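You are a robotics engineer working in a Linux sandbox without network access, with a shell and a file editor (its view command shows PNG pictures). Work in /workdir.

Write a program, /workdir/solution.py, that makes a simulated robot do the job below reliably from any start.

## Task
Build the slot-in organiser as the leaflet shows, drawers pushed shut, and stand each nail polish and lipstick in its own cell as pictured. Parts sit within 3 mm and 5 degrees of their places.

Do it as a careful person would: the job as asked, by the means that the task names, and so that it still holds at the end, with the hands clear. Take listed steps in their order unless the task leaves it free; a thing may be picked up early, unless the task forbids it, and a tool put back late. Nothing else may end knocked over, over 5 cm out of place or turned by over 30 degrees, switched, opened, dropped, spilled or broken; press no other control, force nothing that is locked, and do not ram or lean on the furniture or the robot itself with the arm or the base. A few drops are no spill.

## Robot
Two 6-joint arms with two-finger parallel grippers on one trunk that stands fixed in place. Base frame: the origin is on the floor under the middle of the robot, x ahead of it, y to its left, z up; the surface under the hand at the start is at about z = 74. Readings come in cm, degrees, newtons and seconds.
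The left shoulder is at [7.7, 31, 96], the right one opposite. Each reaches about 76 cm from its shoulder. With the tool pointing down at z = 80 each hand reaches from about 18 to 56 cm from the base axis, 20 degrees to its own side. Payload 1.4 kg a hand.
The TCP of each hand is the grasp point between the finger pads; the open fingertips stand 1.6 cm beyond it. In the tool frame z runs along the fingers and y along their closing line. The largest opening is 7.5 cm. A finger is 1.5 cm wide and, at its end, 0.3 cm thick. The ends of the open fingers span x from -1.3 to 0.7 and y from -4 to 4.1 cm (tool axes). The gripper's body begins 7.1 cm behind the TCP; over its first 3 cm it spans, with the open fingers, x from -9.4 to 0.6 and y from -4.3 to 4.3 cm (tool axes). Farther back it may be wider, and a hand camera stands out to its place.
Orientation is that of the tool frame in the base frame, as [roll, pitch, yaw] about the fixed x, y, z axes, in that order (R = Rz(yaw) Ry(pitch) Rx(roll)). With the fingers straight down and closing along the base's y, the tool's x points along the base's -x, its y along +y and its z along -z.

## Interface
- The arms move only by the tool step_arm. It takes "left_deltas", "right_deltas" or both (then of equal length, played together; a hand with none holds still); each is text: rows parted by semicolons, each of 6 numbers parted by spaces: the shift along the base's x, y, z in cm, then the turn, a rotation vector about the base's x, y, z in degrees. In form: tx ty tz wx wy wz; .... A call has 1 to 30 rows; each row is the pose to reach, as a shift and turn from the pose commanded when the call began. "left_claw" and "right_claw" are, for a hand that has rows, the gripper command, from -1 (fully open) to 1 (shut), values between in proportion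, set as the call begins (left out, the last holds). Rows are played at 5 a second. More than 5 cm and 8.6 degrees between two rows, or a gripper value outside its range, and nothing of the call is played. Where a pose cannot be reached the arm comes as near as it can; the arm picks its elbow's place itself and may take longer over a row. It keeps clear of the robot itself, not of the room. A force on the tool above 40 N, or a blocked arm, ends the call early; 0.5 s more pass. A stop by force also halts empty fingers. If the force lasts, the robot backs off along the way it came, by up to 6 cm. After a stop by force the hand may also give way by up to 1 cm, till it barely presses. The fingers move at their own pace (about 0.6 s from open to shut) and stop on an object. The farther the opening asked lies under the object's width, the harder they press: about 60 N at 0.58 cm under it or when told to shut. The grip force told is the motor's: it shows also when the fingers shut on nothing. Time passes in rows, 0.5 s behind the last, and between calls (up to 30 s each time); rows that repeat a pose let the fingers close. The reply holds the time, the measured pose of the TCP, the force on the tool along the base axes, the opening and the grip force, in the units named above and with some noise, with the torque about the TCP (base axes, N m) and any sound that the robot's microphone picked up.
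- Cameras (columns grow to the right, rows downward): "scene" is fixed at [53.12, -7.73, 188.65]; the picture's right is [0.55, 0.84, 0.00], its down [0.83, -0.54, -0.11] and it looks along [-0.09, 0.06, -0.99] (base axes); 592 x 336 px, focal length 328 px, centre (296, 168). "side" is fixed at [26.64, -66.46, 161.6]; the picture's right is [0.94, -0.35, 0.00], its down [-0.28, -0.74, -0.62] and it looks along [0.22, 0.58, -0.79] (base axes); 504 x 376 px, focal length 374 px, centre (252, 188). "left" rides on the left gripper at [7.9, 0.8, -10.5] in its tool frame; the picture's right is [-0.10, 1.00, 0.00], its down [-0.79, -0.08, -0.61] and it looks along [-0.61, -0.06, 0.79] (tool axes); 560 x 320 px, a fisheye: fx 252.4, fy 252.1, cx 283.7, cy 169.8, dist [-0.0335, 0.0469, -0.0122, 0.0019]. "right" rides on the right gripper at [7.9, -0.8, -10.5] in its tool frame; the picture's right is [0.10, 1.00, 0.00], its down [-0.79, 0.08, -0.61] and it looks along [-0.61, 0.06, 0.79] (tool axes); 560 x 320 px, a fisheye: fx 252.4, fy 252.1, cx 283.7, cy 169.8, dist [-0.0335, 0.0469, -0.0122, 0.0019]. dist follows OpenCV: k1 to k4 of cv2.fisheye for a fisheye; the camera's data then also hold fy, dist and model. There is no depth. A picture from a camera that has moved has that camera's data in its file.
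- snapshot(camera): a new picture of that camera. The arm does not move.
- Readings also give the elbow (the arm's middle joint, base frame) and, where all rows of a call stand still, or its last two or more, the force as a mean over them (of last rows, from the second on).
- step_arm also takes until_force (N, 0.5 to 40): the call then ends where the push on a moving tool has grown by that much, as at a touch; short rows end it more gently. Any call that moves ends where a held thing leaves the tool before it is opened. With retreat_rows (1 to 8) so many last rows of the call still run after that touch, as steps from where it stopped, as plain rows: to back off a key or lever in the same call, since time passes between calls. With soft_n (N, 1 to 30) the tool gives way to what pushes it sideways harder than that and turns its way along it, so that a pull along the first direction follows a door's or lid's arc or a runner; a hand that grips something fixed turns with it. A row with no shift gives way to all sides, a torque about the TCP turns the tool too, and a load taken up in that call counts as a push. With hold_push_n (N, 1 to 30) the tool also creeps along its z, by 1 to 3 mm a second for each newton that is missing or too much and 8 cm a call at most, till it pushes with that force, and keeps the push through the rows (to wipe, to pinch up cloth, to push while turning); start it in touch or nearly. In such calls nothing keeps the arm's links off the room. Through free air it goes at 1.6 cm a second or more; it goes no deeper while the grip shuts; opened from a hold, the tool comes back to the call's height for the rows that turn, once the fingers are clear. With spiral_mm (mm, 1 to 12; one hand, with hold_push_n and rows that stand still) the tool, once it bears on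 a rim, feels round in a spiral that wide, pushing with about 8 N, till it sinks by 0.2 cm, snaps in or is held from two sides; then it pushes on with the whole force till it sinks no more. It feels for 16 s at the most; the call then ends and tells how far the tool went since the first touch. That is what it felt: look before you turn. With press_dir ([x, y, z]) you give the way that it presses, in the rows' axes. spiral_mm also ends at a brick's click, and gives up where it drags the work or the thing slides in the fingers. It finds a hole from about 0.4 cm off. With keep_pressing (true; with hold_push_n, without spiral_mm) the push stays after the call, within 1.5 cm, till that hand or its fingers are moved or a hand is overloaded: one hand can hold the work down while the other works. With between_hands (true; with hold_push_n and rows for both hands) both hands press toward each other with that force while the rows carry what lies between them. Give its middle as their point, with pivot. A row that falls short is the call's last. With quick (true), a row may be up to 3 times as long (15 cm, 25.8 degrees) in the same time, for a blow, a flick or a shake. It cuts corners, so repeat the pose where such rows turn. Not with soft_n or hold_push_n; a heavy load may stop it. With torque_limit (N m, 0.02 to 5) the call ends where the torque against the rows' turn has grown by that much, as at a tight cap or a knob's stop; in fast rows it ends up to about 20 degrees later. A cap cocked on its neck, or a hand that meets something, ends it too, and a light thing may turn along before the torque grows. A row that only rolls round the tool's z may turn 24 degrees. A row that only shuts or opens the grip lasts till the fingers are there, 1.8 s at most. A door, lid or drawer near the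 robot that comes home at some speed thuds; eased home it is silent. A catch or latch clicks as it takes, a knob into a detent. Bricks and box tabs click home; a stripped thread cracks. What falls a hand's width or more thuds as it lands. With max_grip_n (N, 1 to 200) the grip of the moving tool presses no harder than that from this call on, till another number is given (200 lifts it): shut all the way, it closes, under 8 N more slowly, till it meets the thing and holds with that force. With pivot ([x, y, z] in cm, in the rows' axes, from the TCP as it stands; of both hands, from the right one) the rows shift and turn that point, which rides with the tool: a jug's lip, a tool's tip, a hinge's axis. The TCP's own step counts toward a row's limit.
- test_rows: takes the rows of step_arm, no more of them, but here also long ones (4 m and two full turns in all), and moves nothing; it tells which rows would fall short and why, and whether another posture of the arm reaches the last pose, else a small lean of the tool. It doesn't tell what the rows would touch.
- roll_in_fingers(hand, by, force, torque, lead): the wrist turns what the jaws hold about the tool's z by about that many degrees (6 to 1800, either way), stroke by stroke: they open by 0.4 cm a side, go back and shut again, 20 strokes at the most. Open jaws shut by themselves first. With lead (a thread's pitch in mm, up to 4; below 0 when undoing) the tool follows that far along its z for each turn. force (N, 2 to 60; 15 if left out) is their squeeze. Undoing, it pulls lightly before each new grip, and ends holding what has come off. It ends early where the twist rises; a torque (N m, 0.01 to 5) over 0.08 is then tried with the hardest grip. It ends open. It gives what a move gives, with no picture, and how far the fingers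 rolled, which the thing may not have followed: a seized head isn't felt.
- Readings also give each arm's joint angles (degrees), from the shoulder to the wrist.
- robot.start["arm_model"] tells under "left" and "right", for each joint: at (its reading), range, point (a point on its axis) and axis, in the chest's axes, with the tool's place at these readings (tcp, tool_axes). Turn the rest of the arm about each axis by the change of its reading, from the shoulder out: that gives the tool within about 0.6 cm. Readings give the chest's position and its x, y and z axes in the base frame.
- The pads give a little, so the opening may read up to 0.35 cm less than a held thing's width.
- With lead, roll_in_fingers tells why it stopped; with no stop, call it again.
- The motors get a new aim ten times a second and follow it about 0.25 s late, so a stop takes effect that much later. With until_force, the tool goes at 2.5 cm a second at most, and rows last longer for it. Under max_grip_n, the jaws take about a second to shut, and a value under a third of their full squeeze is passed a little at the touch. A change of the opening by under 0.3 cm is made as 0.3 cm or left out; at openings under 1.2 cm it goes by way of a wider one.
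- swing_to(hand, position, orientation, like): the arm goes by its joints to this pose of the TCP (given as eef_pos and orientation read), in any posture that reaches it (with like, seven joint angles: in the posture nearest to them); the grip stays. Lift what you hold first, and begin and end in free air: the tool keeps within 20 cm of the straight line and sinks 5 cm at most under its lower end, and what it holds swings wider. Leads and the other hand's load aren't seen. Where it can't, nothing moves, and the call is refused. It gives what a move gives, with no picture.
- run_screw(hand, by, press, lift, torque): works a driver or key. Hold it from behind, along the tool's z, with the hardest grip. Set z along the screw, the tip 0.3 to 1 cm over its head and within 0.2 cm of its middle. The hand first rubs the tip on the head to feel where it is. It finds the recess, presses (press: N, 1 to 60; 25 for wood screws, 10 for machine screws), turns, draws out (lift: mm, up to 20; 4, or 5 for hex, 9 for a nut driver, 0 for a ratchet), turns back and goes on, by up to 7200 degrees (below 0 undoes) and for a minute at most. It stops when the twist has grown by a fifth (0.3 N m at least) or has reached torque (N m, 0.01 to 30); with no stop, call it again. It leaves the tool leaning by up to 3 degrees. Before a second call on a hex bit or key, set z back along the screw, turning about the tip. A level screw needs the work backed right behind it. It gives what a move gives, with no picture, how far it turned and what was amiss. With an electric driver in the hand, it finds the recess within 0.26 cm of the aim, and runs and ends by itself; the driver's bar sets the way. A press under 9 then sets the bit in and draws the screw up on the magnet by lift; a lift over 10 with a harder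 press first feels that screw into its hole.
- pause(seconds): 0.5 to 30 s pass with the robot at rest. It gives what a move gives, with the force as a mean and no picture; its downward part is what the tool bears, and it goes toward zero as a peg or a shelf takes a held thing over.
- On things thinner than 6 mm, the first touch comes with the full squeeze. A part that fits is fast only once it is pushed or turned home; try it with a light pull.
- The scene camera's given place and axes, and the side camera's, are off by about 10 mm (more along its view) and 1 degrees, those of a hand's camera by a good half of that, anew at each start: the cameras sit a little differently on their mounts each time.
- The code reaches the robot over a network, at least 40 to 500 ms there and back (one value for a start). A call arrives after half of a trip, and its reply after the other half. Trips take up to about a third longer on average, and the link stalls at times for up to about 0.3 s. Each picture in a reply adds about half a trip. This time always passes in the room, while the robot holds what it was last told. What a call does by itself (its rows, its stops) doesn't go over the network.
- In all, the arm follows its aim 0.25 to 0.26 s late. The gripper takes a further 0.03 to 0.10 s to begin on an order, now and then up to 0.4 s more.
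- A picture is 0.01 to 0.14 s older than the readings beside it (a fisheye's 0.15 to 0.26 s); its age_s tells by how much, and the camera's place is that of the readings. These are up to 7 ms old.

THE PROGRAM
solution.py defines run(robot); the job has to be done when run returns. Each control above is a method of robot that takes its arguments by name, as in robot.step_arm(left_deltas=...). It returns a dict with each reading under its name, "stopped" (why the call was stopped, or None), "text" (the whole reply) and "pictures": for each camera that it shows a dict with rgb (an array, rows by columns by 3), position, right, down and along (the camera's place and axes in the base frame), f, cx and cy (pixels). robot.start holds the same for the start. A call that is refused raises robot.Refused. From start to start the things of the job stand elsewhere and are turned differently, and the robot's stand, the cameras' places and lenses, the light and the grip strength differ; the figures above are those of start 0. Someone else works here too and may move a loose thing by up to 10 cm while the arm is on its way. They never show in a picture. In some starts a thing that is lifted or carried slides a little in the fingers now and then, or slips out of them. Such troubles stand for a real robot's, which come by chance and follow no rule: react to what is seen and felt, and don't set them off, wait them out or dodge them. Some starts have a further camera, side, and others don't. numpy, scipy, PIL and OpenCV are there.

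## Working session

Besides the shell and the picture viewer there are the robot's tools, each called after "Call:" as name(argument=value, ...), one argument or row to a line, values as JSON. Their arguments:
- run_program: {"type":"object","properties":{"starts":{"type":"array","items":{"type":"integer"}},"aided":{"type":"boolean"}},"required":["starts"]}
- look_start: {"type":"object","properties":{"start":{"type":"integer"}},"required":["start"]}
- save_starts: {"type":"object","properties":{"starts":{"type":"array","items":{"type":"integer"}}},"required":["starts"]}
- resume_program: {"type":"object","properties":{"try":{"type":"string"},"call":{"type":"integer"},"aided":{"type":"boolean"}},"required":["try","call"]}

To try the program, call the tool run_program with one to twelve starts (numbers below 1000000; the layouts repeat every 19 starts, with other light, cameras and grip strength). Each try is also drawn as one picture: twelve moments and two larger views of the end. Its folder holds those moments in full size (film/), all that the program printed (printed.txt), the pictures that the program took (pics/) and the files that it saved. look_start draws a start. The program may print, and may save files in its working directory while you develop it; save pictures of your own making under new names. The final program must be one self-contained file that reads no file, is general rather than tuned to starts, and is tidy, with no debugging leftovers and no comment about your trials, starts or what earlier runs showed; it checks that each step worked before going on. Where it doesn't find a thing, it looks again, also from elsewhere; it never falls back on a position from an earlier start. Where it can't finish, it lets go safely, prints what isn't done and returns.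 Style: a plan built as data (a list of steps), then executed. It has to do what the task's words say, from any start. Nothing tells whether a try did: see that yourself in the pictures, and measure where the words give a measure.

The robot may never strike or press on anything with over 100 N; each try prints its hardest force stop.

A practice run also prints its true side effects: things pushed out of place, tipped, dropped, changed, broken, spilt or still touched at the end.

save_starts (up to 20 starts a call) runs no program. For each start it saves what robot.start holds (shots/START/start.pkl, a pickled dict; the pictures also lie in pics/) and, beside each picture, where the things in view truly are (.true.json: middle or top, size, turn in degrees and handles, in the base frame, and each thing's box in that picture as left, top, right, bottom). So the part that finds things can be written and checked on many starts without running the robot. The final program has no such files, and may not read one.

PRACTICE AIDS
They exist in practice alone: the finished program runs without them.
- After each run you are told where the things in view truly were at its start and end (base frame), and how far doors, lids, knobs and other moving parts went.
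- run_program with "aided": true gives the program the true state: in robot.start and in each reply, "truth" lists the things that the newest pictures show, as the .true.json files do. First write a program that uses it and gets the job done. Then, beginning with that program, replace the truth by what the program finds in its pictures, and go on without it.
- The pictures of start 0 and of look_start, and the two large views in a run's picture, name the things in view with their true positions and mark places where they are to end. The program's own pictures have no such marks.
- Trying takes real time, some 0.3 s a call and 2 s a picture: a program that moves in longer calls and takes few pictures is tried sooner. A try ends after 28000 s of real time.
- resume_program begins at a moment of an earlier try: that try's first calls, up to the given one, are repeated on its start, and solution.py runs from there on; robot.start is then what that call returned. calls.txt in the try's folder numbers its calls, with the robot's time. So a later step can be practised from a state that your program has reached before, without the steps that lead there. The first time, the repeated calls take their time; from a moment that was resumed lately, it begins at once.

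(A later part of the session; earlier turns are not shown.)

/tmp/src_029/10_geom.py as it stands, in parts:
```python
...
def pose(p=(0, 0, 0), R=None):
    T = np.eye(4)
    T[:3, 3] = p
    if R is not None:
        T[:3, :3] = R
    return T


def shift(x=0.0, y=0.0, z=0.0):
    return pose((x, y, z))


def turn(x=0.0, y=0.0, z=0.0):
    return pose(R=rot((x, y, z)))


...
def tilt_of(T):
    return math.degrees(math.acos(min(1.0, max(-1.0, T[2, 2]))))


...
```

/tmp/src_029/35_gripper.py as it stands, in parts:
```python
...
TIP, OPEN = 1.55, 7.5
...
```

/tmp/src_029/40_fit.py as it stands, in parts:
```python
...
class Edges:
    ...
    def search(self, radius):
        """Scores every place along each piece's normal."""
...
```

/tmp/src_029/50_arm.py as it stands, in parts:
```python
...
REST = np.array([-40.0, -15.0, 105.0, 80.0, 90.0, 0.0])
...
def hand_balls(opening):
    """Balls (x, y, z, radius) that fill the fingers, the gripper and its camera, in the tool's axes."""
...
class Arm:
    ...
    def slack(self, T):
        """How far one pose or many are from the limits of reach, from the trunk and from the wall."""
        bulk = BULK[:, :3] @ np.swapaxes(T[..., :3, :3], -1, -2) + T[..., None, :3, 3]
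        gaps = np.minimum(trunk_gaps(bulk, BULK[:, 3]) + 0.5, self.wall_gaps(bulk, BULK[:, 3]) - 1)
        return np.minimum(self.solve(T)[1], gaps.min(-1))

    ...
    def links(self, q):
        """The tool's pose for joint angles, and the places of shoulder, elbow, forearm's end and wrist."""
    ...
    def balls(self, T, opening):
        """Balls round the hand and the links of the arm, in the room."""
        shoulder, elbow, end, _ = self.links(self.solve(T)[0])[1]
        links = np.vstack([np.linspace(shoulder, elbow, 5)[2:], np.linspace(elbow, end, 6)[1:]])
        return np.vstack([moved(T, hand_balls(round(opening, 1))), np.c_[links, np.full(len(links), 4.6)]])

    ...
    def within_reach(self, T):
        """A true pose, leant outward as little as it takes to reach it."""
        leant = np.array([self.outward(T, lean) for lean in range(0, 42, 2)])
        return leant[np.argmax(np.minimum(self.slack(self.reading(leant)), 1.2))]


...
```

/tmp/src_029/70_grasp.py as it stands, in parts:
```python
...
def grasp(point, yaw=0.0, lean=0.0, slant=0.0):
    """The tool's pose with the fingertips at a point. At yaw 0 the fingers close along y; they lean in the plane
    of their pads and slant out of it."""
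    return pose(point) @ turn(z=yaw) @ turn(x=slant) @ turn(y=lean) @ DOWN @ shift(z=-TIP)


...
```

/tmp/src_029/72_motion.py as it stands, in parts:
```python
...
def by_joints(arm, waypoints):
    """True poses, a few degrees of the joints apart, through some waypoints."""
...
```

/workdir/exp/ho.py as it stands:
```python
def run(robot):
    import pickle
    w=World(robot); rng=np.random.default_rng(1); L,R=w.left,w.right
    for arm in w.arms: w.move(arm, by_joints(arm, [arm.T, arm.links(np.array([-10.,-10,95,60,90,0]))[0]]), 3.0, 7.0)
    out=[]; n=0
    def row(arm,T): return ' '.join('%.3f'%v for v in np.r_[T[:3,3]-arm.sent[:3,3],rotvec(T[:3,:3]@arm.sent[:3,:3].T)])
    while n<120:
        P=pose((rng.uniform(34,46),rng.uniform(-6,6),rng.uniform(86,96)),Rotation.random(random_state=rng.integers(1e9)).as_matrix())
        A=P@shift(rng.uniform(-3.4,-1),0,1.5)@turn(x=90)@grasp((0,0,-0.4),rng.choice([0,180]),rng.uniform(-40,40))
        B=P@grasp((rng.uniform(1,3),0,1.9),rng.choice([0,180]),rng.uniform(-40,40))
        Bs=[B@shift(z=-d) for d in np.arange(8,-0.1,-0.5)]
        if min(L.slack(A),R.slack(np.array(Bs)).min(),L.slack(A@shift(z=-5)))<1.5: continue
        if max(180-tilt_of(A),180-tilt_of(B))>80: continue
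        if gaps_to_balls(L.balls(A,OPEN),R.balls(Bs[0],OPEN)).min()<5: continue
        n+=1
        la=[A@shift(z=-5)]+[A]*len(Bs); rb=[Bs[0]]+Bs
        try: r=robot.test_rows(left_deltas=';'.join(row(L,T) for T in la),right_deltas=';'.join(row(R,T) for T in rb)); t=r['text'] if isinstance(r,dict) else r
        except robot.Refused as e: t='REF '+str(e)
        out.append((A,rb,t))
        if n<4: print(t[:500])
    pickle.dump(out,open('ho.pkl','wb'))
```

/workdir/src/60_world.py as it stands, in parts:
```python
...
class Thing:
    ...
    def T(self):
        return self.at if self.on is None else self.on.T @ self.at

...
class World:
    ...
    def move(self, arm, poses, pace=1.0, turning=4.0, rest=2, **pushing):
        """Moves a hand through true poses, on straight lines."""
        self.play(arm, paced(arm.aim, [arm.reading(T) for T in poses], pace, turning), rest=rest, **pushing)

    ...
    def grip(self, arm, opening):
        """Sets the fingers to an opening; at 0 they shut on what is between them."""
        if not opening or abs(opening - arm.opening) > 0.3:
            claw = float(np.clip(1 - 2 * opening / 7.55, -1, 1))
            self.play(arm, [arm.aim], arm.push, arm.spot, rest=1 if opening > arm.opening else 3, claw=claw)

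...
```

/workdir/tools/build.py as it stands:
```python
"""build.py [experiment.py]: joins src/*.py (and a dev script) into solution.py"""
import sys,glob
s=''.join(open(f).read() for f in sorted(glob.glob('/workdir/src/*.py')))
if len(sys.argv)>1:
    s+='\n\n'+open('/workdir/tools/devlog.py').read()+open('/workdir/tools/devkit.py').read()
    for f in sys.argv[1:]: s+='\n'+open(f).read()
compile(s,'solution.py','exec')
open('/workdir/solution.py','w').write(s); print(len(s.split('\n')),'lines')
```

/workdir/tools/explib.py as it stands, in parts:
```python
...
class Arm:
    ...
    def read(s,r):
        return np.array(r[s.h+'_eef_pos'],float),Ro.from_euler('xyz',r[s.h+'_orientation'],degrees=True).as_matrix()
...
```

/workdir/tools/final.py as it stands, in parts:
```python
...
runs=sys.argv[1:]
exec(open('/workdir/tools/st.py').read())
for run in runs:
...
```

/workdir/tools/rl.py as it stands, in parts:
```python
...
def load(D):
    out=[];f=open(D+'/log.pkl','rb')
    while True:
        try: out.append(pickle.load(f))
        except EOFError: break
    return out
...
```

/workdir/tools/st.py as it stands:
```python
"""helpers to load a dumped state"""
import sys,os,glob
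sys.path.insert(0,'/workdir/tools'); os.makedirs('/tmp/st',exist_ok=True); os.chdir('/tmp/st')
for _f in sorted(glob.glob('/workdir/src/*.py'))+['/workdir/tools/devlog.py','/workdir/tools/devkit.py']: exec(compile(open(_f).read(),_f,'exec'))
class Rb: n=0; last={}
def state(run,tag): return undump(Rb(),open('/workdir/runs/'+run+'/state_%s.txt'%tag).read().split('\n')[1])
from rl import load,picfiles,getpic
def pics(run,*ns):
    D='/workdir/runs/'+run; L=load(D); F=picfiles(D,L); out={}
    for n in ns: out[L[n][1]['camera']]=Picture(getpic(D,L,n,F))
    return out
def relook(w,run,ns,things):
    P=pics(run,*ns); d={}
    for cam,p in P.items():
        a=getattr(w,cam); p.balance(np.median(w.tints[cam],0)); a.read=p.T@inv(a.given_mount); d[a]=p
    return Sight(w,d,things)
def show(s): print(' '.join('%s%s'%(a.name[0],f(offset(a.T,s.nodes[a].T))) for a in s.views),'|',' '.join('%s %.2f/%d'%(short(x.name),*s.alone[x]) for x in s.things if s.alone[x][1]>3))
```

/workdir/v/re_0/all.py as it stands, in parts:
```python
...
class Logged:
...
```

```bash
cd /workdir; cat tools/devlog.py tools/devkit.py | cut -c1-230
```

```text
import pickle as _pickle, atexit as _atexit
class Logged:
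    def __init__(self, robot):
        self._r = robot; self.start = robot.start; self.Refused = robot.Refused
        self._f = open('log.pkl', 'wb'); self.n = 0; self.last = robot.start
        self.put(('start', {}, robot.start))
    def put(self, x):
        _pickle.dump(x, self._f); self._f.flush()
    def __getattr__(self, name):
        f = getattr(self._r, name)
        def call(**kw):
            self.n += 1
            r = f(**kw)
            self.last = r
            q = dict(r)
            q['pictures'] = {c: {k: v for k, v in p.items() if k != 'rgb'} for c, p in r.get('pictures', {}).items()}
            self.put((name, kw, q))
            return r
        return call

np.set_printoptions(precision=2,suppress=True,linewidth=190)
import time as _time, base64 as _b64, zlib as _zlib
_log=open('dev.txt','w')
def dev(*a):
    print(*a,file=_log,flush=True)
def overlay(fit,view,sc=2):
    im=cv2.resize(np.clip(view.what.rgb,0,255).astype(np.uint8)[:,:,::-1],None,fx=sc,fy=sc,interpolation=cv2.INTER_CUBIC)
    for e in fit.edges:
        if e.view is not view: continue
        d,s=e.nearest(0.8); px=view.what.project(apply(inv(view.T)@e.body.T,e.p))
        for q,dd,ss in zip(px,d,s):
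            cv2.circle(im,tuple(np.rint(((q+.5)*sc-.5)*16).astype(int).tolist()),14,(0,200,0) if abs(dd)<1 and ss>.2 else (0,0,255),-1,cv2.LINE_AA,4)
    return im[::-1,::-1].copy() if view.what.fisheye else im
def short(n): return ''.join(x[:3] for x in n.split())
def f(v,p=2): return '['+' '.join('%.*f'%(p if i<3 else 1,x) for i,x in enumerate(np.ravel(v)))+']'
_fit0=Sight.fit
def _fit(self):
    t=_time.process_time(); _fit0(self); t=_time.process_time()-t; n=self.world.robot.n
    try:
        cv2.imwrite('L%04d%s.jpg'%(n,'w'*(self.wider>1)),np.vstack([overlay(self.last,v) for v in self.views.values()]),[1,85])
    except Exception as e: dev('overlay',e)
    dev('  L%d%s %.1fs'%(n,'w'*(self.wider>1),t),' '.join('%s%s'%(a.name[0],f(offset(a.T,self.nodes[a].T))) for a in self.views),'|',' '.join('%s %.2f/%d'%(short(x.name),*self.alone[x]) for x in self.things if self.alone[x][1]>3),
        *[' grip'+f(offset(x.at,inv(self.nodes[x.on].T)@self.nodes[x].T)) for x in self.things if isinstance(x.on,Arm)])
    tr=truth_list(self.world.robot.last); out=[]
    for x in self.things[:2]:
        c=apply(self.nodes[x].T,x.middle); key=x.name.split()[-1].replace('side','side panel') if 'back' not in x.name else 'back'
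        cand=[t for t in tr if key in t['name'] and 'centre' in t]
        if cand:
            t=min(cand,key=lambda t:np.linalg.norm(c-t['centre'])); T=self.nodes[x].T
            out.append('%s err%s yaw %.1f/%.0f tilt %.1f/%s'%(short(x.name),f(c-t['centre']),yaw_of(T),t.get('yaw',0),tilt_of(T),t.get('tilt')))
    if out: dev('     truth',' '.join(out))
    return self
Sight.fit=_fit
_work0=work_in
def work_in(world,arm,seat,turned,stroke):
    x=arm.holds
    try: _work0(world,arm,seat,turned,stroke)
    finally:
        P=inv(seat)@x.T@inv(turned); dev('   stroke spot',f(apply(P,stroke.spot)-stroke.spot),'want',f(apply(stroke.at,stroke.spot)-stroke.spot),'rot',f(rotvec(P[:3,:3]),1),'want',f(rotvec(stroke.at[:3,:3]),1))
def truth_list(r):
    t=r.get('truth',[]); return t['things'] if isinstance(t,dict) else t
_send0=World._send
def _send(self,a,rows,claw):
    try: _send0(self,a,rows,claw)
    finally:
        r=self.robot.last
        extra=[l[:110] for l in r['text'].split('\n') if l and not l.startswith(('time_s','left_','right_','chest','left joints','right joints'))]
        dev('    c%d t%.0f %s n%d at%s off%s F%s w%.2f/%.0f'%(self.robot.n,r['time_s'],a.name[0],len(rows),f(a.read[:3,3],1),f(np.r_[a.read[:3,3]-a.aim[:3,3],rotvec(a.read[:3,:3]@a.aim[:3,:3].T)]),f(a.force,0),a.opening,a.squeeze)
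World._send=_send
_find0=Search.find
def _find(self,thing,*a,**k):
    r=_find0(self,thing,*a,**k); dev('  find',thing.name,r and '%.2f %s yaw %.0f tilt %.0f'%(r[0],f(r[1][:3,3],1),yaw_of(r[1]),tilt_of(r[1]))); return r
Search.find=_find
_facing0=Search.facing
def _facing(self,thing,T):
    r=_facing0(self,thing,T); dev('  facing',thing.name,'%.0f %.2f'%(yaw_of(T),r)); return r
Search.facing=_facing
def dump(w):
    nm=lambda x:x and x.name
    d=dict(things={x.name:{k:(nm(v) if k=='on' else v) for k,v in x.__dict__.items() if k not in('shape','balls','weight','middle')} for x in w.things.values()},
       arms={a.name:{k:(nm(v) if k=='holds' else v) for k,v in a.__dict__.items() if k!='lens'} for a in w.arms},
       fx=[(x.shape.boxes,x.at) for x in w.fixtures],rest={k:v for k,v in w.__dict__.items() if k not in('robot','left','right','arms','things','fixtures','lost')},lost=[x.name for x in w.lost])
    return _b64.b64encode(_zlib.compress(_pickle.dumps(d))).decode()
WALL=66.
def undump(robot,s):
    d=_pickle.loads(_zlib.decompress(_b64.b64decode(s))); w=World.__new__(World); w.robot=robot; w.__dict__.update(d['rest'])
    w.things={n:Thing(n,sh) for n,sh in SHAPES.items()}; w.left,w.right=w.arms=[Arm.__new__(Arm),Arm.__new__(Arm)]
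    by={**w.things,'left':w.left,'right':w.right,None:None}
    for n,v in d['things'].items(): w.things[n].__dict__.update(v,on=by[v['on']])
    for n,v in d['arms'].items(): by[n].__dict__.update(v,holds=by[v['holds']]); by[n].__dict__.setdefault('wall',WALL if n=='left' else WALL-160)
    for a in w.arms:
        if 'error' in a.__dict__: a.looks,a.errors,a.adrift=a.seen_at[None],a.__dict__.pop('error')[None],False
    w.lost=[w.things[n] for n in d.get('lost',[])]
    w.fixtures=[]
    for h,T in d['fx']: w.fixtures.append(Thing('fixture',Solid('white',list(np.reshape(h,(-1,2,3))),spacing=9))); w.fixtures[-1].put(None,T,np.zeros(6))
    return w
def mark(w,tag):
    open('state_%s.txt'%tag,'w').write('%d\n%s'%(w.robot.n,dump(w))); dev('== %s call %d cpu %.0f'%(tag,w.robot.n,_time.process_time()))

_misfit0=misfit
def misfit(thing,T):
    r=_misfit0(thing,T); dev('   misfit %.2f'%r,f(offset(T,thing.T))); return r
_learn0=Arm.learn
def _learn(self,true,cov):
    far=apart(self.seen_at,self.read); e=self.error(self.read); _learn0(self,true,cov)
    print(self.name[0],*np.r_[far,self.solve(self.read)[0],self.errors[-1],self.errors[-1]-e].round(2),file=_errs,flush=True)
Arm.learn=_learn; _errs=open('errs.txt','w')
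```

```bash
cd /workdir; sed -i 's/    w=World(robot); rng/    robot=Logged(robot); w=World(robot); rng/' exp/ho.py; python3 tools/build.py /workdir/exp/ho.py
```

```text
2952 lines
```

Call:
run_program(
  starts=[0],
  aided=true,
)

```text
start 0: the program ran to its end; ended at 50 s after 122 calls; force stops 0; side effects: none; picture: runs/031_start0/film.png
truly, at the start (base frame, cm): organiser base middle [51.7, -5.2, 75.0], turned 14.0 degrees; back panel middle [63.7, 26.5, 77.5], turned -90.0 degrees; side panel middle [59.3, 32.8, 77.5], turned -90.0 degrees; side panel middle [59.3, 20.2, 77.5], turned -90.0 degrees; small drawer middle [47.7, -30.5, 76.7], turned -90.0 degrees; small drawer middle [47.7, -42.5, 76.7], turned -90.0 degrees; top deck middle [60.5, -36.5, 76.2], turned -90.0 degrees; long divider middle [54.9, 26.5, 76.0], turned -90.0 degrees; short divider middle [50.7, 32.5, 76.0], turned -90.0 degrees; short divider middle [50.7, 20.5, 76.0], turned -90.0 degrees; short divider middle [46.5, 26.5, 76.0], turned -90.0 degrees; teal nail polish middle [33.6, -36.9, 78.0], turned 130.0 degrees; yellow nail polish middle [41.2, -21.6, 78.0], turned -24.0 degrees; blue nail polish middle [33.9, -42.9, 78.0], turned -93.0 degrees; green nail polish middle [39.7, -37.6, 78.5], turned -81.0 degrees; red lipstick middle [55.0, 12.0, 77.7], turned 39.0 degrees
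truly, at the end (base frame, cm): organiser base middle [51.7, -5.2, 75.0], turned 14.0 degrees; back panel middle [63.7, 26.5, 77.5], turned -90.0 degrees; side panel middle [59.3, 32.8, 77.5], turned -90.0 degrees; side panel middle [59.3, 20.2, 77.5], turned -90.0 degrees; small drawer middle [47.7, -30.5, 76.7], turned -90.0 degrees; small drawer middle [47.7, -42.5, 76.7], turned -90.0 degrees; top deck middle [60.5, -36.5, 76.2], turned -90.0 degrees; long divider middle [54.9, 26.5, 76.0], turned -90.0 degrees; short divider middle [50.7, 32.5, 76.0], turned -90.0 degrees; short divider middle [50.7, 20.5, 76.0], turned -90.0 degrees; short divider middle [46.5, 26.5, 76.0], turned -90.0 degrees; teal nail polish middle [33.6, -36.9, 78.0], turned 130.0 degrees; yellow nail polish middle [41.2, -21.6, 78.0], turned -24.0 degrees; blue nail polish middle [33.9, -42.9, 78.0], turned -93.0 degrees; green nail polish middle [39.7, -37.6, 78.5], turned -81.0 degrees; red lipstick middle [55.0, 12.0, 77.7], turned 39.0 degrees
every row is in reach
every row is in reach
every row is in reach
```

```bash
cd /workdir; python3 - <<'EOF'
exec(open('/workdir/tools/st.py').read())
import pickle,re,collections
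out=pickle.load(open('/workdir/runs/031_start0/ho.pkl','rb'))
w=state('029_start38','2'); L,R=w.left,w.right
print(collections.Counter(re.sub(r'[\d.]+','N',t)[:160] for _,_,t in out).most_common(6))
def gaps(A,B):
    a,b=L.balls(A,OPEN),R.balls(B,OPEN); d=cdist(a[:,:3],b[:,:3])-a[:,3:]-b[:,3]
    n=len(hand_balls(OPEN)); k=np.r_[np.where(hand_balls(OPEN)[:,2]>-7,0,1),np.full(len(a)-n,2)]
    return [d[np.ix_(k==i,k==j)].min() for i,j in ((0,0),(1,1))]+[min(d[np.ix_(k==0,k==1)].min(),d[np.ix_(k==1,k==0)].min()),min(d[k==2].min(),d[:,k==2].min())]
ok=np.array([gaps(A,rb[-1]) for A,rb,t in out if t.startswith('every')])
print(len(ok),'ok: finger-finger, body-body, finger-body, link', np.sort(ok,0)[:5].T)
k=0
for A,rb,t in out:
    if not t.startswith('every'):
        m=re.search(r'rows? (\d+)',t); k+=1
        if k<30: print(np.round(gaps(A,rb[int(m[1])-1]),1),t[:110].replace('\n',' '))
EOF
```

```text
[('every row is in reach', 120)]
120 ok: finger-finger, body-body, finger-body, link [[-0.16 -0.14 -0.11 -0.09 -0.04]
 [ 3.04  3.91  4.42  4.44  4.48]
 [-0.01  1.1   1.42  1.85  1.87]
 [ 7.42 10.19 10.29 10.41 10.54]]
```

```bash
cd /workdir; python3 - <<'EOF'
import sys,glob; sys.path.insert(0,'tools')
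from rl import load
import re,collections
c=collections.Counter()
for D in glob.glob('runs/02[5-9]_*'):
    try: L=load(D)
    except Exception: continue
    for name,kw,r in L:
        for l in r.get('text','').split('\n'):
            if l and not l.startswith(('time_s','left_','right_','chest','left joints','right joints')) and name!='snapshot' and name!='start': c[re.sub(r'-?[\d.]+','N',l)[:260]]+=1
for k,v in c.most_common(14): print(v,k)
EOF
cat > exp/ho2.py <<'EOF'

def run(robot):
    import pickle
    robot=Logged(robot); w=World(robot); rng=np.random.default_rng(1); L,R=w.left,w.right
    n=0
    def gaps(A,B):
        a,b=L.balls(A,L.opening),R.balls(B,R.opening); d=cdist(a[:,:3],b[:,:3])-a[:,3:]-b[:,3]
        n=len(hand_balls(OPEN)); k=np.r_[np.where(hand_balls(OPEN)[:,2]>-7,0,1),np.full(len(a)-n,2)]
        return np.array([d[np.ix_(k==i,k==j)].min() for i,j in ((0,0),(1,1))]+[min(d[np.ix_(k==0,k==1)].min(),d[np.ix_(k==1,k==0)].min()),min(d[k==2].min(),d[:,k==2].min())])
    w.grip(L,3); w.grip(R,2.5)
    while n<14:
        P=pose((rng.uniform(34,46),rng.uniform(-6,6),rng.uniform(90,98)),Rotation.random(random_state=rng.integers(1e9)).as_matrix())
        A=P@shift(rng.uniform(-3.4,-2),0,1.5)@turn(x=90)@grasp((0,0,-0.4),rng.choice([0,180]),rng.uniform(-40,40))
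        B=P@grasp((rng.uniform(2,3),0,1.9),rng.choice([0,180]),rng.uniform(-40,40))
        Bs=[B@shift(z=-d) for d in np.arange(8,-0.1,-0.5)]
        if min(L.slack(A),R.slack(np.array(Bs)).min())<1.5 or max(180-tilt_of(A),180-tilt_of(B))>80: continue
        if gaps(A,Bs[0]).min()<7 or gaps(A,B).min()<2.5: continue
        n+=1
        for arm in (R,L): w.move(arm,by_joints(arm,[arm.T,arm.within_reach(shift(y=-6*arm.side)@arm.T),arm.links(REST)[0]]),3.0,7.0)
        w.move(L,by_joints(L,[L.T,A]),3.0,7.0)
        try:
            w.move(R,by_joints(R,[R.T,shift(y=-8)@Bs[0],Bs[0]]),3.0,7.0); w.move(R,Bs,0.7); res='ok'
        except Blocked as e: res=[l[:200] for l in robot.last['text'].split('\n') if l and not l.startswith(('time_s','left_','right_','chest','left joints','right joints'))][0]
        print(gaps(A,B).round(1),gaps(L.read,R.read).round(1),res)
        w.move(R,[R.T@shift(z=-6)])
EOF
python3 tools/build.py /workdir/exp/ho2.py
```

```text
93 stops so far: N
16 right hand out of reach, approached as far as the arm can: row N (row N: the arm would meet the other arm; short by N cm and N degrees)
4 stopped in row N (right hand): the held thing left the tool; the commanded pose is now the measured one
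4 stopped in row N (left hand): the held thing left the tool; the commanded pose is now the measured one
3 stopped in row N (left hand): the arm was blocked; the commanded pose is now the measured one
3 left hand out of reach, approached as far as the arm can: row N (row N: the arm would meet the other arm; short by N cm and N degrees)
2 the left forearm leant on something, up to N N
2 heard: thud
1 left hand out of reach, approached as far as the arm can: row N (row N: the arm would meet the robot's body; short by N cm and N degrees)
2955 lines
```

Call:
run_program(
  starts=[0],
  aided=true,
)

```text
start 0: the program ran to its end; ended at 374 s after 87 calls; force stops 0; side effects: none; picture: runs/032_start0/film.png
truly, at the start (base frame, cm): organiser base middle [51.7, -5.2, 75.0], turned 14.0 degrees; back panel middle [63.7, 26.5, 77.5], turned -90.0 degrees; side panel middle [59.3, 32.8, 77.5], turned -90.0 degrees; side panel middle [59.3, 20.2, 77.5], turned -90.0 degrees; small drawer middle [47.7, -30.5, 76.7], turned -90.0 degrees; small drawer middle [47.7, -42.5, 76.7], turned -90.0 degrees; top deck middle [60.5, -36.5, 76.2], turned -90.0 degrees; long divider middle [54.9, 26.5, 76.0], turned -90.0 degrees; short divider middle [50.7, 32.5, 76.0], turned -90.0 degrees; short divider middle [50.7, 20.5, 76.0], turned -90.0 degrees; short divider middle [46.5, 26.5, 76.0], turned -90.0 degrees; teal nail polish middle [33.6, -36.9, 78.0], turned 130.0 degrees; yellow nail polish middle [41.2, -21.6, 78.0], turned -24.0 degrees; blue nail polish middle [33.9, -42.9, 78.0], turned -93.0 degrees; green nail polish middle [39.7, -37.6, 78.5], turned -81.0 degrees; red lipstick middle [55.0, 12.0, 77.7], turned 39.0 degrees
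truly, at the end (base frame, cm): organiser base middle [51.7, -5.2, 75.0], turned 14.0 degrees; back panel middle [63.7, 26.5, 77.5], turned -90.0 degrees; side panel middle [59.3, 32.8, 77.5], turned -90.0 degrees; side panel middle [59.3, 20.2, 77.5], turned -90.0 degrees; small drawer middle [47.7, -30.5, 76.7], turned -90.0 degrees; small drawer middle [47.7, -42.5, 76.7], turned -90.0 degrees; top deck middle [60.5, -36.5, 76.2], turned -90.0 degrees; long divider middle [54.9, 26.5, 76.0], turned -90.0 degrees; short divider middle [50.7, 32.5, 76.0], turned -90.0 degrees; short divider middle [50.7, 20.5, 76.0], turned -90.0 degrees; short divider middle [46.5, 26.5, 76.0], turned -90.0 degrees; teal nail polish middle [33.6, -36.9, 78.0], turned 130.0 degrees; yellow nail polish middle [41.2, -21.6, 78.0], turned -24.0 degrees; blue nail polish middle [33.9, -42.9, 78.0], turned -93.0 degrees; green nail polish middle [39.7, -37.6, 78.5], turned -81.0 degrees; red lipstick middle [55.0, 12.0, 77.7], turned 39.0 degrees
[ 4.8  9.7  8.8 18.8] [ 4.8  9.7  8.8 18.8] ok
[ 2.8  7.8  6.1 16. ] [ 2.8  8.   6.1 16. ] ok
[ 3.5  9.   7.8 14. ] [ 3.6  9.   7.9 14. ] ok
[ 2.7  7.8  6.1 15.8] [ 2.7  8.   6.  16. ] ok
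[ 3.1  8.   6.6 17.2] [ 3.1  8.   6.6 17.2] ok
[ 2.8  6.6  6.  13.5] [ 2.9  6.6  6.  13.5] ok
[ 2.5  7.1  5.8 17.8] [ 2.7  7.2  5.9 17.7] ok
[ 2.9  7.3  6.  17.6] [ 2.9  7.2  6.  17.6] ok
[ 3.2  8.6  7.2 14.9] [ 3.3  8.7  7.3 15. ] ok
[ 2.7  7.3  5.9 15.2] [ 2.9  7.3  5.9 15.2] ok
[ 2.9  7.2  6.  16.5] [ 2.7  7.   5.8 16.4] ok
[ 3.7  8.7  7.2 19.4] [ 3.6  8.6  7.1 19.3] ok
[ 3.7 10.4  8.8 19.9] [ 3.7 10.4  8.7 19.9] ok
[ 2.8  6.   5.4 13.1] [ 2.7  5.9  5.4 13.1] ok
```

```bash
cd /workdir && wc -l src/* && ls runs 2>/dev/null | tail -30; ls
```

```text
   138 src/10_geom.py
    61 src/20_cam.py
   215 src/30_shapes.py
    57 src/35_gripper.py
   247 src/40_fit.py
   213 src/50_arm.py
   382 src/60_world.py
   207 src/65_find.py
   141 src/70_grasp.py
   150 src/72_motion.py
   169 src/75_survey.py
   129 src/80_strokes.py
   275 src/82_handling.py
   318 src/85_steps.py
    72 src/88_recover.py
    43 src/90_plan.py
  2817 total
026_start7
026_start9
027_start19
027_start20
027_start22
027_start24
027_start27
027_start29
027_start30
027_start31
027_start32
027_start33
027_start35
027_start36
028_start35
029_start38
029_start39
029_start40
029_start41
029_start42
029_start43
029_start44
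029_start45
029_start46
029_start47
029_start48
029_start49
030_start0
031_start0
032_start0
exp
pics
runs
shots
solution.py
src
st
start0
tools
v
```

```bash
cd /workdir && cat src/10_geom.py src/20_cam.py src/30_shapes.py
```

```text
import collections
import functools
import itertools
import math

import cv2
import numpy as np
from scipy import ndimage
from scipy.spatial import ConvexHull, cKDTree
from scipy.spatial.distance import cdist
from scipy.spatial.transform import Rotation

# ----------------------------------------------------------------------------------------------
# Poses: 4 x 4 matrices, in centimetres and degrees
# ----------------------------------------------------------------------------------------------

RAD = math.pi / 180
UP = np.array([0.0, 0.0, 1.0])


def unit(v):
    v = np.asarray(v, float)
    return v / (np.linalg.norm(v, axis=-1, keepdims=True) + 1e-12)


def ramp(value, low, high):
    return np.clip((value - low) / (high - low), 0, 1)


def rot(vector):
    """The rotation matrix of a rotation vector in degrees."""
    v = np.asarray(vector, float) * RAD
    angle = math.sqrt(v @ v)
    if angle < 1e-12:
        return np.eye(3)
    x, y, z = v / angle
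    k = np.array([[0, -z, y], [z, 0, -x], [-y, x, 0]])
    return np.eye(3) + math.sin(angle) * k + (1 - math.cos(angle)) * k @ k


def rotvec(R):
    return Rotation.from_matrix(R).as_rotvec(degrees=True)


def pose(p=(0, 0, 0), R=None):
    T = np.eye(4)
    T[:3, 3] = p
    if R is not None:
        T[:3, :3] = R
    return T


def shift(x=0.0, y=0.0, z=0.0):
    return pose((x, y, z))


def turn(x=0.0, y=0.0, z=0.0):
    return pose(R=rot((x, y, z)))


def flat(x, y, z, yaw):
    return pose((x, y, z), rot((0, 0, yaw)))


def inv(T):
    return pose(-T[:3, :3].T @ T[:3, 3], T[:3, :3].T)


def apply(T, points):
    return np.asarray(points, float) @ T[:3, :3].T + T[:3, 3]


def moved(T, balls):
    return np.c_[apply(T, balls[:, :3]), balls[:, 3]]


def about(point, vector):
    """The turn by a rotation vector about a point."""
    return pose(point, rot(vector)) @ pose(-np.asarray(point, float))


def rotated(covariance, R):
    both = np.kron(np.eye(2), R)
    return both @ covariance @ both.T


def step(six):
    return pose(six[:3], rot(six[3:]))


def offset(A, B):
    """Shift and turn that lead from A to B, in the axes of A."""
    D = inv(A) @ B
    return np.r_[D[:3, 3], rotvec(D[:3, :3])]


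def blend(A, B, share):
    R = rot(share * rotvec(B[:3, :3] @ A[:3, :3].T)) @ A[:3, :3]
    return pose(A[:3, 3] + share * (B[:3, 3] - A[:3, 3]), R)


def apart(A, B):
    """Distance and angle between two poses."""
    d = offset(A, B)
    return np.linalg.norm(d[:3]), np.linalg.norm(d[3:])


def yaw_of(T):
    return math.degrees(math.atan2(T[1, 0], T[0, 0]))


def tilt_of(T):
    return math.degrees(math.acos(min(1.0, max(-1.0, T[2, 2]))))


def levelled(T, like, point):
    """The pose near T that differs from another only by a level shift and a turn about the vertical; a point, given
    in their axes, lies straight over or under where it does at T."""
    spot = apply(like, point)
    return pose((apply(T, point) - spot) * (1, 1, 0)) @ about(spot, yaw_of(T @ inv(like)) * UP) @ like


def wrap(angle):
    return (angle + 180.0) % 360.0 - 180.0


def skew(v):
    return np.array([[0, -v[2], v[1]], [v[2], 0, -v[0]], [-v[1], v[0], 0]])


def adjoint(T):
    """Carries a small step (cm, degrees) in the axes of T over to the outer axes."""
    A = np.zeros((6, 6))
    A[:3, :3] = A[3:, 3:] = T[:3, :3]
    A[:3, 3:] = skew(T[:3, 3]) @ T[:3, :3] * RAD
    return A


# ----------------------------------------------------------------------------------------------
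# Pictures
# ----------------------------------------------------------------------------------------------


class Picture:
    """One picture with its lens and the camera's place as the robot gives it."""

    def __init__(self, data):
        axes = np.column_stack([data["right"], data["down"], data["along"]])
        self.T = pose(data["position"], Rotation.from_matrix(axes).as_matrix())
        self.f = np.array([data["f"], data.get("fy", data["f"])], float)
        self.centre = np.array([data["cx"], data["cy"]], float) - 0.5
        self.fisheye = data.get("model") == "fisheye"
        self.dist = np.array(data["dist"], float) if data.get("dist") is not None else None
        self.rgb = np.asarray(data["rgb"])[:, :, :3].astype(np.float32)
        self.size = np.array(self.rgb.shape[1::-1])

    def balance(self, tint):
        """Takes out a colour cast, and keeps glare white."""
        self.rgb = np.minimum(self.rgb / tint, 250 / tint.max())

    def _bent(self, angle):
        a, k = angle * angle, self.dist
        return angle * (1 + a * (k[0] + a * (k[1] + a * (k[2] + a * k[3]))))

    def project(self, P):
        """Pixels of points given in the camera's axes."""
        if self.fisheye:
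            r = np.hypot(P[..., 0], P[..., 1]) + 1e-9
            scale = self._bent(np.minimum(np.arctan2(r, P[..., 2]), 1.6)) / r
        else:
            scale = 1 / np.maximum(P[..., 2], 1e-3)
        return P[..., :2] * scale[..., None] * self.f + self.centre

    def rays(self, pixels):
        """Unit directions of pixels, in the camera's axes."""
        m = (np.asarray(pixels, float) - self.centre) / self.f
        if not self.fisheye:
            return unit(np.concatenate([m, np.ones(m.shape[:-1] + (1,))], -1))
        r = np.linalg.norm(m, axis=-1, keepdims=True) + 1e-9
        angles = np.linspace(0, 1.6, 400)
        angle = np.interp(r, self._bent(angles), angles)
        return np.concatenate([m / r * np.sin(angle), np.cos(angle)], -1)

    def inside(self, pixels, border=3):
        ok = ((pixels > border) & (pixels < self.size - 1 - border)).all(-1)
        if self.fisheye:
            ok &= np.linalg.norm(pixels - self.centre, axis=-1) < 0.485 * self.size[0] - border
        return ok

    def colours(self, pixels, image=None):
        """The picture's values at pixels of any array shape."""
        image = self.rgb if image is None else image
        spots = np.asarray(pixels, np.float32).reshape(-1, 2)
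        count = len(spots)
        spots = np.pad(spots, ((0, 1024 - count % 1024), (0, 0))).reshape(-1, 1024, 2)
        values = cv2.remap(image, spots, None, cv2.INTER_LINEAR, borderMode=cv2.BORDER_REPLICATE)
        return values.reshape((-1,) + image.shape[2:])[:count].reshape(np.shape(pixels)[:-1] + image.shape[2:])


# ----------------------------------------------------------------------------------------------
# Shapes of the parts. Each part's origin is the middle of its underside; x runs along it.
# ----------------------------------------------------------------------------------------------


# Kinds of edge: against whatever lies behind, round a face that is brighter than what adjoins it, round a black cap.
OUTER, BRIGHT, CAP = range(3)


def box(x0, x1, y0, y1, z0, z1):
    return np.array([[min(x0, x1), min(y0, y1), min(z0, z1)], [max(x0, x1), max(y0, y1), max(z0, z1)]], float)


def slab(length, width, z0, z1, x=0.0, y=0.0):
    return box(x - length / 2, x + length / 2, y - width / 2, y + width / 2, z0, z1)


def corners(b):
    return np.array(list(itertools.product(*b.T)))


class Solid:
    """Boxes with boxes cut out of them; knows its outer edges as short pieces, and what it hides."""

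    def __init__(self, material, boxes, cuts=(), rounded=0.0, plain=(), spacing=0.25):
        self.material = material
        self.skin = np.vstack([corners(b) for b in boxes])
        every = np.array(list(boxes) + list(cuts))
        grid = [np.unique(every[:, :, a].round(4)) for a in range(3)]
        middles = np.stack(np.meshgrid(*[(g[1:] + g[:-1]) / 2 for g in grid], indexing="ij"), -1)
        full = np.zeros(middles.shape[:3], bool)
        for index, b in enumerate(every):
            full[((middles > b[0]) & (middles < b[1])).all(-1)] = index < len(boxes)
        self.boxes = np.array(list(self._merged(grid, full)) + list(plain))
        self.hull = np.array([self.boxes[:, 0].min(0), self.boxes[:, 1].max(0)])
        pieces = np.concatenate(list(self._edges(grid, np.pad(full, 1), spacing)))
        for b in boxes if rounded else ():
            off = np.abs(np.abs(pieces[:, :2] - b[:, :2].mean(0)) - (b[1, :2] - b[0, :2]) / 2)
            level = (pieces[:, 2] > b[0, 2] - 1e-3) & (pieces[:, 2] < b[1, 2] + 1e-3)
            pieces = pieces[~((off < rounded).all(1) & level)]
        if material == "dark":
            pieces = pieces[(np.abs(pieces[:, :2]) > self.hull[1, :2] - 0.01).any(1)]
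        self.pieces = pieces

    @staticmethod
    def _merged(grid, full):
        left = full.copy()
        while left.any():
            low = np.argwhere(left)[0]
            high = low + 1
            for a in range(3):
                while high[a] < full.shape[a]:
                    wider = high + (np.arange(3) == a)
                    if not full[tuple(map(slice, low, wider))].all():
                        break
                    high = wider
            left[tuple(map(slice, low, high))] = False
            yield [[grid[a][low[a]] for a in range(3)], [grid[a][high[a]] for a in range(3)]]

    @staticmethod
    def _edges(grid, full, spacing):
        axes = np.eye(3)
        for a, b, c in ((0, 1, 2), (1, 2, 0), (2, 0, 1)):
            cells = full.transpose(a, b, c)
            for j, k, db, dc in itertools.product(range(len(grid[b])), range(len(grid[c])), (0, 1), (0, 1)):
                round_line = cells[1:-1, j:j + 2, k:k + 2]
                runs, _ = ndimage.label((round_line.sum((1, 2)) == 1) & round_line[:, db, dc])
                for (run,) in ndimage.find_objects(runs):
                    start, end = grid[a][run.start], grid[a][run.stop]
                    count = max(1, round((end - start - 0.2) / spacing))
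                    along = start + 0.1 + (np.arange(count) + 0.5) / count * (end - start - 0.2)
                    points = along[:, None] * axes[a] + grid[b][j] * axes[b] + grid[c][k] * axes[c]
                    rest = np.r_[axes[a], (1 - 2 * db) * axes[b], (1 - 2 * dc) * axes[c]]
                    yield np.c_[points, np.tile(rest, (count, 1))]

    def outline(self, eye):
        """Edge pieces facing the eye: points, directions, outward directions, ways into the brighter face, kinds."""
        p, t, n1, n2 = np.split(self.pieces, 4, axis=1)
        sight = unit(eye - p)
        c1, c2 = (n1 * sight).sum(1), (n2 * sight).sum(1)
        first = np.where((c1 > 0) & (c2 > 0), n1[:, 2] + 0.1 * c1 > n2[:, 2] + 0.1 * c2, c1 > c2)
        inward = -np.where(first[:, None], n2, n1)
        crease = (c1 > 0) & (c2 > 0)
        keep = (np.maximum(c1, c2) > 0) & ~(crease & (np.abs(t[:, 2]) > 0.5) & (np.minimum(c1, c2) < 0.15))
        keep &= ~crease | (self.material != "dark")
        bright = crease | (self.material in ("white", "rose")) & (np.where(first, n1[:, 2], n2[:, 2]) > 0.5)
        return p[keep], t[keep], (n1 + n2)[keep], inward[keep], np.where(bright, BRIGHT, OUTER)[keep]

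    def hides(self, eye, points):
        """Which points lie behind the part as seen from the eye (all in the part's axes)."""
        way = points - eye
        way = 1 / np.where(np.abs(way) < 1e-9, 1e-9, way)
        hidden = self._hit(self.hull[None], eye, way)
        if hidden.any():
            hidden[hidden] = self._hit(self.boxes, eye, way[hidden])
        return hidden

    @staticmethod
    def _hit(boxes, eye, reciprocal):
        a = (boxes[None, :, 0] - eye) * reciprocal[:, None]
        b = (boxes[None, :, 1] - eye) * reciprocal[:, None]
        enter, leave = np.minimum(a, b).max(-1), np.maximum(a, b).min(-1)
        return ((enter < leave) & (enter < 1) & (leave > 0)).any(1)


class Round:
    """A stack of upright cylinders, each given as (radius, z from, z to, whether it has the part's colour), on a
    foot of its own radius."""

    def __init__(self, material, foot, *drums):
        self.material, self.foot, self.drums = material, foot, drums
        self.boxes = np.array([slab(2 * r, 2 * r, z0, z1) for r, z0, z1, _ in drums])
        self.hull = np.array([self.boxes[:, 0].min(0), self.boxes[:, 1].max(0)])
        radius, z0, z1, _ = drums[0]
        self.skin = np.array([(radius * math.cos(a), radius * math.sin(a), z)
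                              for a in np.arange(12) * math.pi / 6 for z in (z0, z1)])

    def outline(self, eye):
        """As for a solid: the two flanks of each cylinder, the rim of its top and the near rim of the foot.
        The near rim of a black cap does not show."""
        pieces, bearing, far = [], math.atan2(eye[1], eye[0]), math.hypot(eye[0], eye[1])
        for radius, z0, z1, coloured in self.drums:
            seen = math.acos(min(1.0, radius / max(far, 1e-6)))
            for angle in (bearing - seen, bearing + seen) if seen else ():
                out = np.array([math.cos(angle), math.sin(angle), 0])
                pieces += [np.r_[radius * out + z * UP, UP, out, -out, not coloured]
                           for z in np.arange(z0 + 0.15, z1 - 0.1, 0.2)]
            for angle in np.arange(0, 2 * math.pi, 0.2 / radius):
                out = np.array([math.cos(angle), math.sin(angle), 0])
                near = bool(abs(wrap((angle - bearing) / RAD)) * RAD < seen)
                top, foot = (radius * out + z1 * UP, out + UP), (self.foot * out + 0.05 * UP, out - UP)
                for point, way in [top] * (coloured or not near) + [foot] * (coloured and near):
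                    pieces.append(np.r_[point, np.cross(UP, out), way, -out, not coloured])
        pieces = np.array(pieces).reshape(-1, 13)
        return (*np.split(pieces[:, :12], 4, axis=1), np.where(pieces[:, 12], CAP, OUTER))

    def hides(self, eye, points):
        """As for a solid; the rounded foot hides nothing."""
        way, hidden = points - eye, np.zeros(len(points), bool)
        a, b = (way[:, :2] ** 2).sum(1) + 1e-12, way[:, :2] @ eye[:2]
        rise = np.where(np.abs(way[:, 2]) < 1e-9, 1e-9, way[:, 2])
        for radius, z0, z1, _ in self.drums:
            z0 = max(z0, 1.0)
            root = np.sqrt(np.maximum(b * b - a * (eye[:2] @ eye[:2] - radius**2), 0))
            low, high = (z0 - eye[2]) / rise, (z1 - eye[2]) / rise
            enter = np.maximum((-b - root) / a, np.minimum(low, high))
            leave = np.minimum((-b + root) / a, np.maximum(low, high))
            hidden |= (enter < leave) & (enter < 1) & (leave > 0)
        return hidden


BASE_TOP, GROOVE_FLOOR, GROOVE_X, GROOVE_Y, SIDE_Y, SLOT = 1.6, 0.8, 8.9, 3.7, 0.1, 0.65
DECK_FLOOR, DECK_TOP, CELL_X, NOTCH = 1.0, 3.4, 4.4, 0.46


def grooves(z0, z1):
    return [slab(20.26, SLOT, z0, z1, y=GROOVE_Y)] + [slab(SLOT, 9.86, z0, z1, s * GROOVE_X, SIDE_Y) for s in (-1, 1)]


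BASE = Solid("wood", [slab(21.4, 11.6, 0, BASE_TOP)], grooves(GROOVE_FLOOR, BASE_TOP), 0.5,
             plain=[box(-0.2, 0.2, -4.6, 3.2, BASE_TOP, 2.0)])
DECK = Solid("wood", [slab(21.4, 11.6, 0, DECK_FLOOR), slab(18.8, 9.4, DECK_FLOOR, DECK_TOP)],
             [slab(17.2, 7.8, DECK_FLOOR, DECK_TOP), slab(17.8, NOTCH, DECK_FLOOR, DECK_TOP)]
             + [slab(NOTCH, 8.4, DECK_FLOOR, DECK_TOP, i * CELL_X) for i in (-1, 0, 1)], 0.5)
BUILT = Solid("wood", [slab(21.4, 11.6, 0, BASE_TOP), slab(21.4, 11.6, 6.2, 7.2), slab(18.8, 9.4, 7.2, 9.6)],
              [slab(17.2, 7.8, 7.2, 9.6)], 0.5)
BACK = Solid("white", [slab(20.2, 0.6, 0, 6)], [slab(SLOT, 0.6, 3, 6, s * GROOVE_X) for s in (-1, 1)])
SIDE = Solid("white", [slab(9.8, 0.6, 0, 6)], [slab(SLOT, 0.6, 0, 3, GROOVE_Y - SIDE_Y)])
LONG = Solid("white", [slab(17.7, 0.4, 0, 3)], [slab(NOTCH, 0.4, 1.5, 3, i * CELL_X) for i in (-1, 0, 1)])
SHORT = Solid("white", [slab(8.3, 0.4, 0, 3)], [slab(NOTCH, 0.4, 0, 1.5)])
DRAWER = Solid("rose", [box(-4.1, 4.1, -3.32, 4.9, 0, 4.4)], [box(-3.8, 3.8, -3.02, 4.6, 0.3, 4.4)], 0.15,
               plain=[box(-0.7, 0.7, -4.9, -3.32, 1.5, 2.9)])
POLISH, LIPSTICK = [1.22, (1.53, 0, 3.45, True), (0.71, 4.5, 7.85, False)], [1.02, (1.09, 0, 7.4, True)]
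BAND = 2.5

# The rack is a tray with a rail for each flat part: the part's shape and its place along and across the tray.
TRAY_FLOOR, RAIL = 0.5, 0.8
RAILS = {"back panel": (BACK, 0, 12.25), "left side": (SIDE, -6.3, 7.85), "right side": (SIDE, 6.3, 7.85),
         "long divider": (LONG, 0, 3.45), "left divider": (SHORT, -6, -0.75), "right divider": (SHORT, 6, -0.75),
         "middle divider": (SHORT, 0, -4.95)}


def tray(rails=()):
    ribs = [slab(1.2 * shape.hull[1, 0], 0.3, TRAY_FLOOR, TRAY_FLOOR + RAIL, x, y + side * (shape.hull[1, 1] + 0.25))
            for shape, x, y in rails for side in (-1, 1)]
    return Solid("dark", [slab(26, 32, 0, 1)], [slab(25.2, 31.2, TRAY_FLOOR, 1)], 1.5, ribs, 0.5)


TRAY, RACK = tray(), tray(RAILS.values())

# The cells as the leaflet shows them from above, knobs at the bottom: the back row and the front row, from the left.
POLISHES = [colour + " polish" for colour in ("teal", "yellow", "blue", "green")]
LIPSTICKS = [colour + " lipstick" for colour in ("red", "pink", "purple", "orange")]
DRAWERS = ["first drawer", "second drawer"]
SHAPES = {"rack": RACK, "tray": TRAY, "deck": DECK, "base": BASE, **{name: DRAWER for name in DRAWERS},
          **{name: rail[0] for name, rail in RAILS.items()},
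          **{name: Round(name.split()[0], *POLISH) for name in POLISHES},
          **{name: Round(name.split()[0], *LIPSTICK) for name in LIPSTICKS}}

# Where each part belongs: the part that carries it, and its pose on that part.
DECK_GROOVE, CELL_Y, CELLS = 0.6, 2.05, (-6.55, -2.2, 2.2, 6.55)
PLACES = {"back panel": ("base", flat(0, GROOVE_Y, GROOVE_FLOOR, 0)),
          "left side": ("base", flat(-GROOVE_X, SIDE_Y, GROOVE_FLOOR, 90)),
          "right side": ("base", flat(GROOVE_X, SIDE_Y, GROOVE_FLOOR, 90)),
          "deck": ("base", shift(z=GROOVE_FLOOR + 6 - DECK_GROOVE)),
          "first drawer": ("base", shift(-4.39, -1.5, BASE_TOP)),
          "second drawer": ("base", shift(4.39, -1.5, BASE_TOP)),
          "long divider": ("deck", shift(z=DECK_FLOOR)),
          "left divider": ("deck", flat(-CELL_X, 0, DECK_FLOOR, 90)),
          "right divider": ("deck", flat(CELL_X, 0, DECK_FLOOR, 90)),
          "middle divider": ("deck", flat(0, 0, DECK_FLOOR, 90)),
          **{name: ("deck", shift(x, CELL_Y, DECK_FLOOR)) for name, x in zip(POLISHES, CELLS)},
          **{name: ("deck", shift(x, -CELL_Y, DECK_FLOOR)) for name, x in zip(LIPSTICKS, CELLS)}}
```

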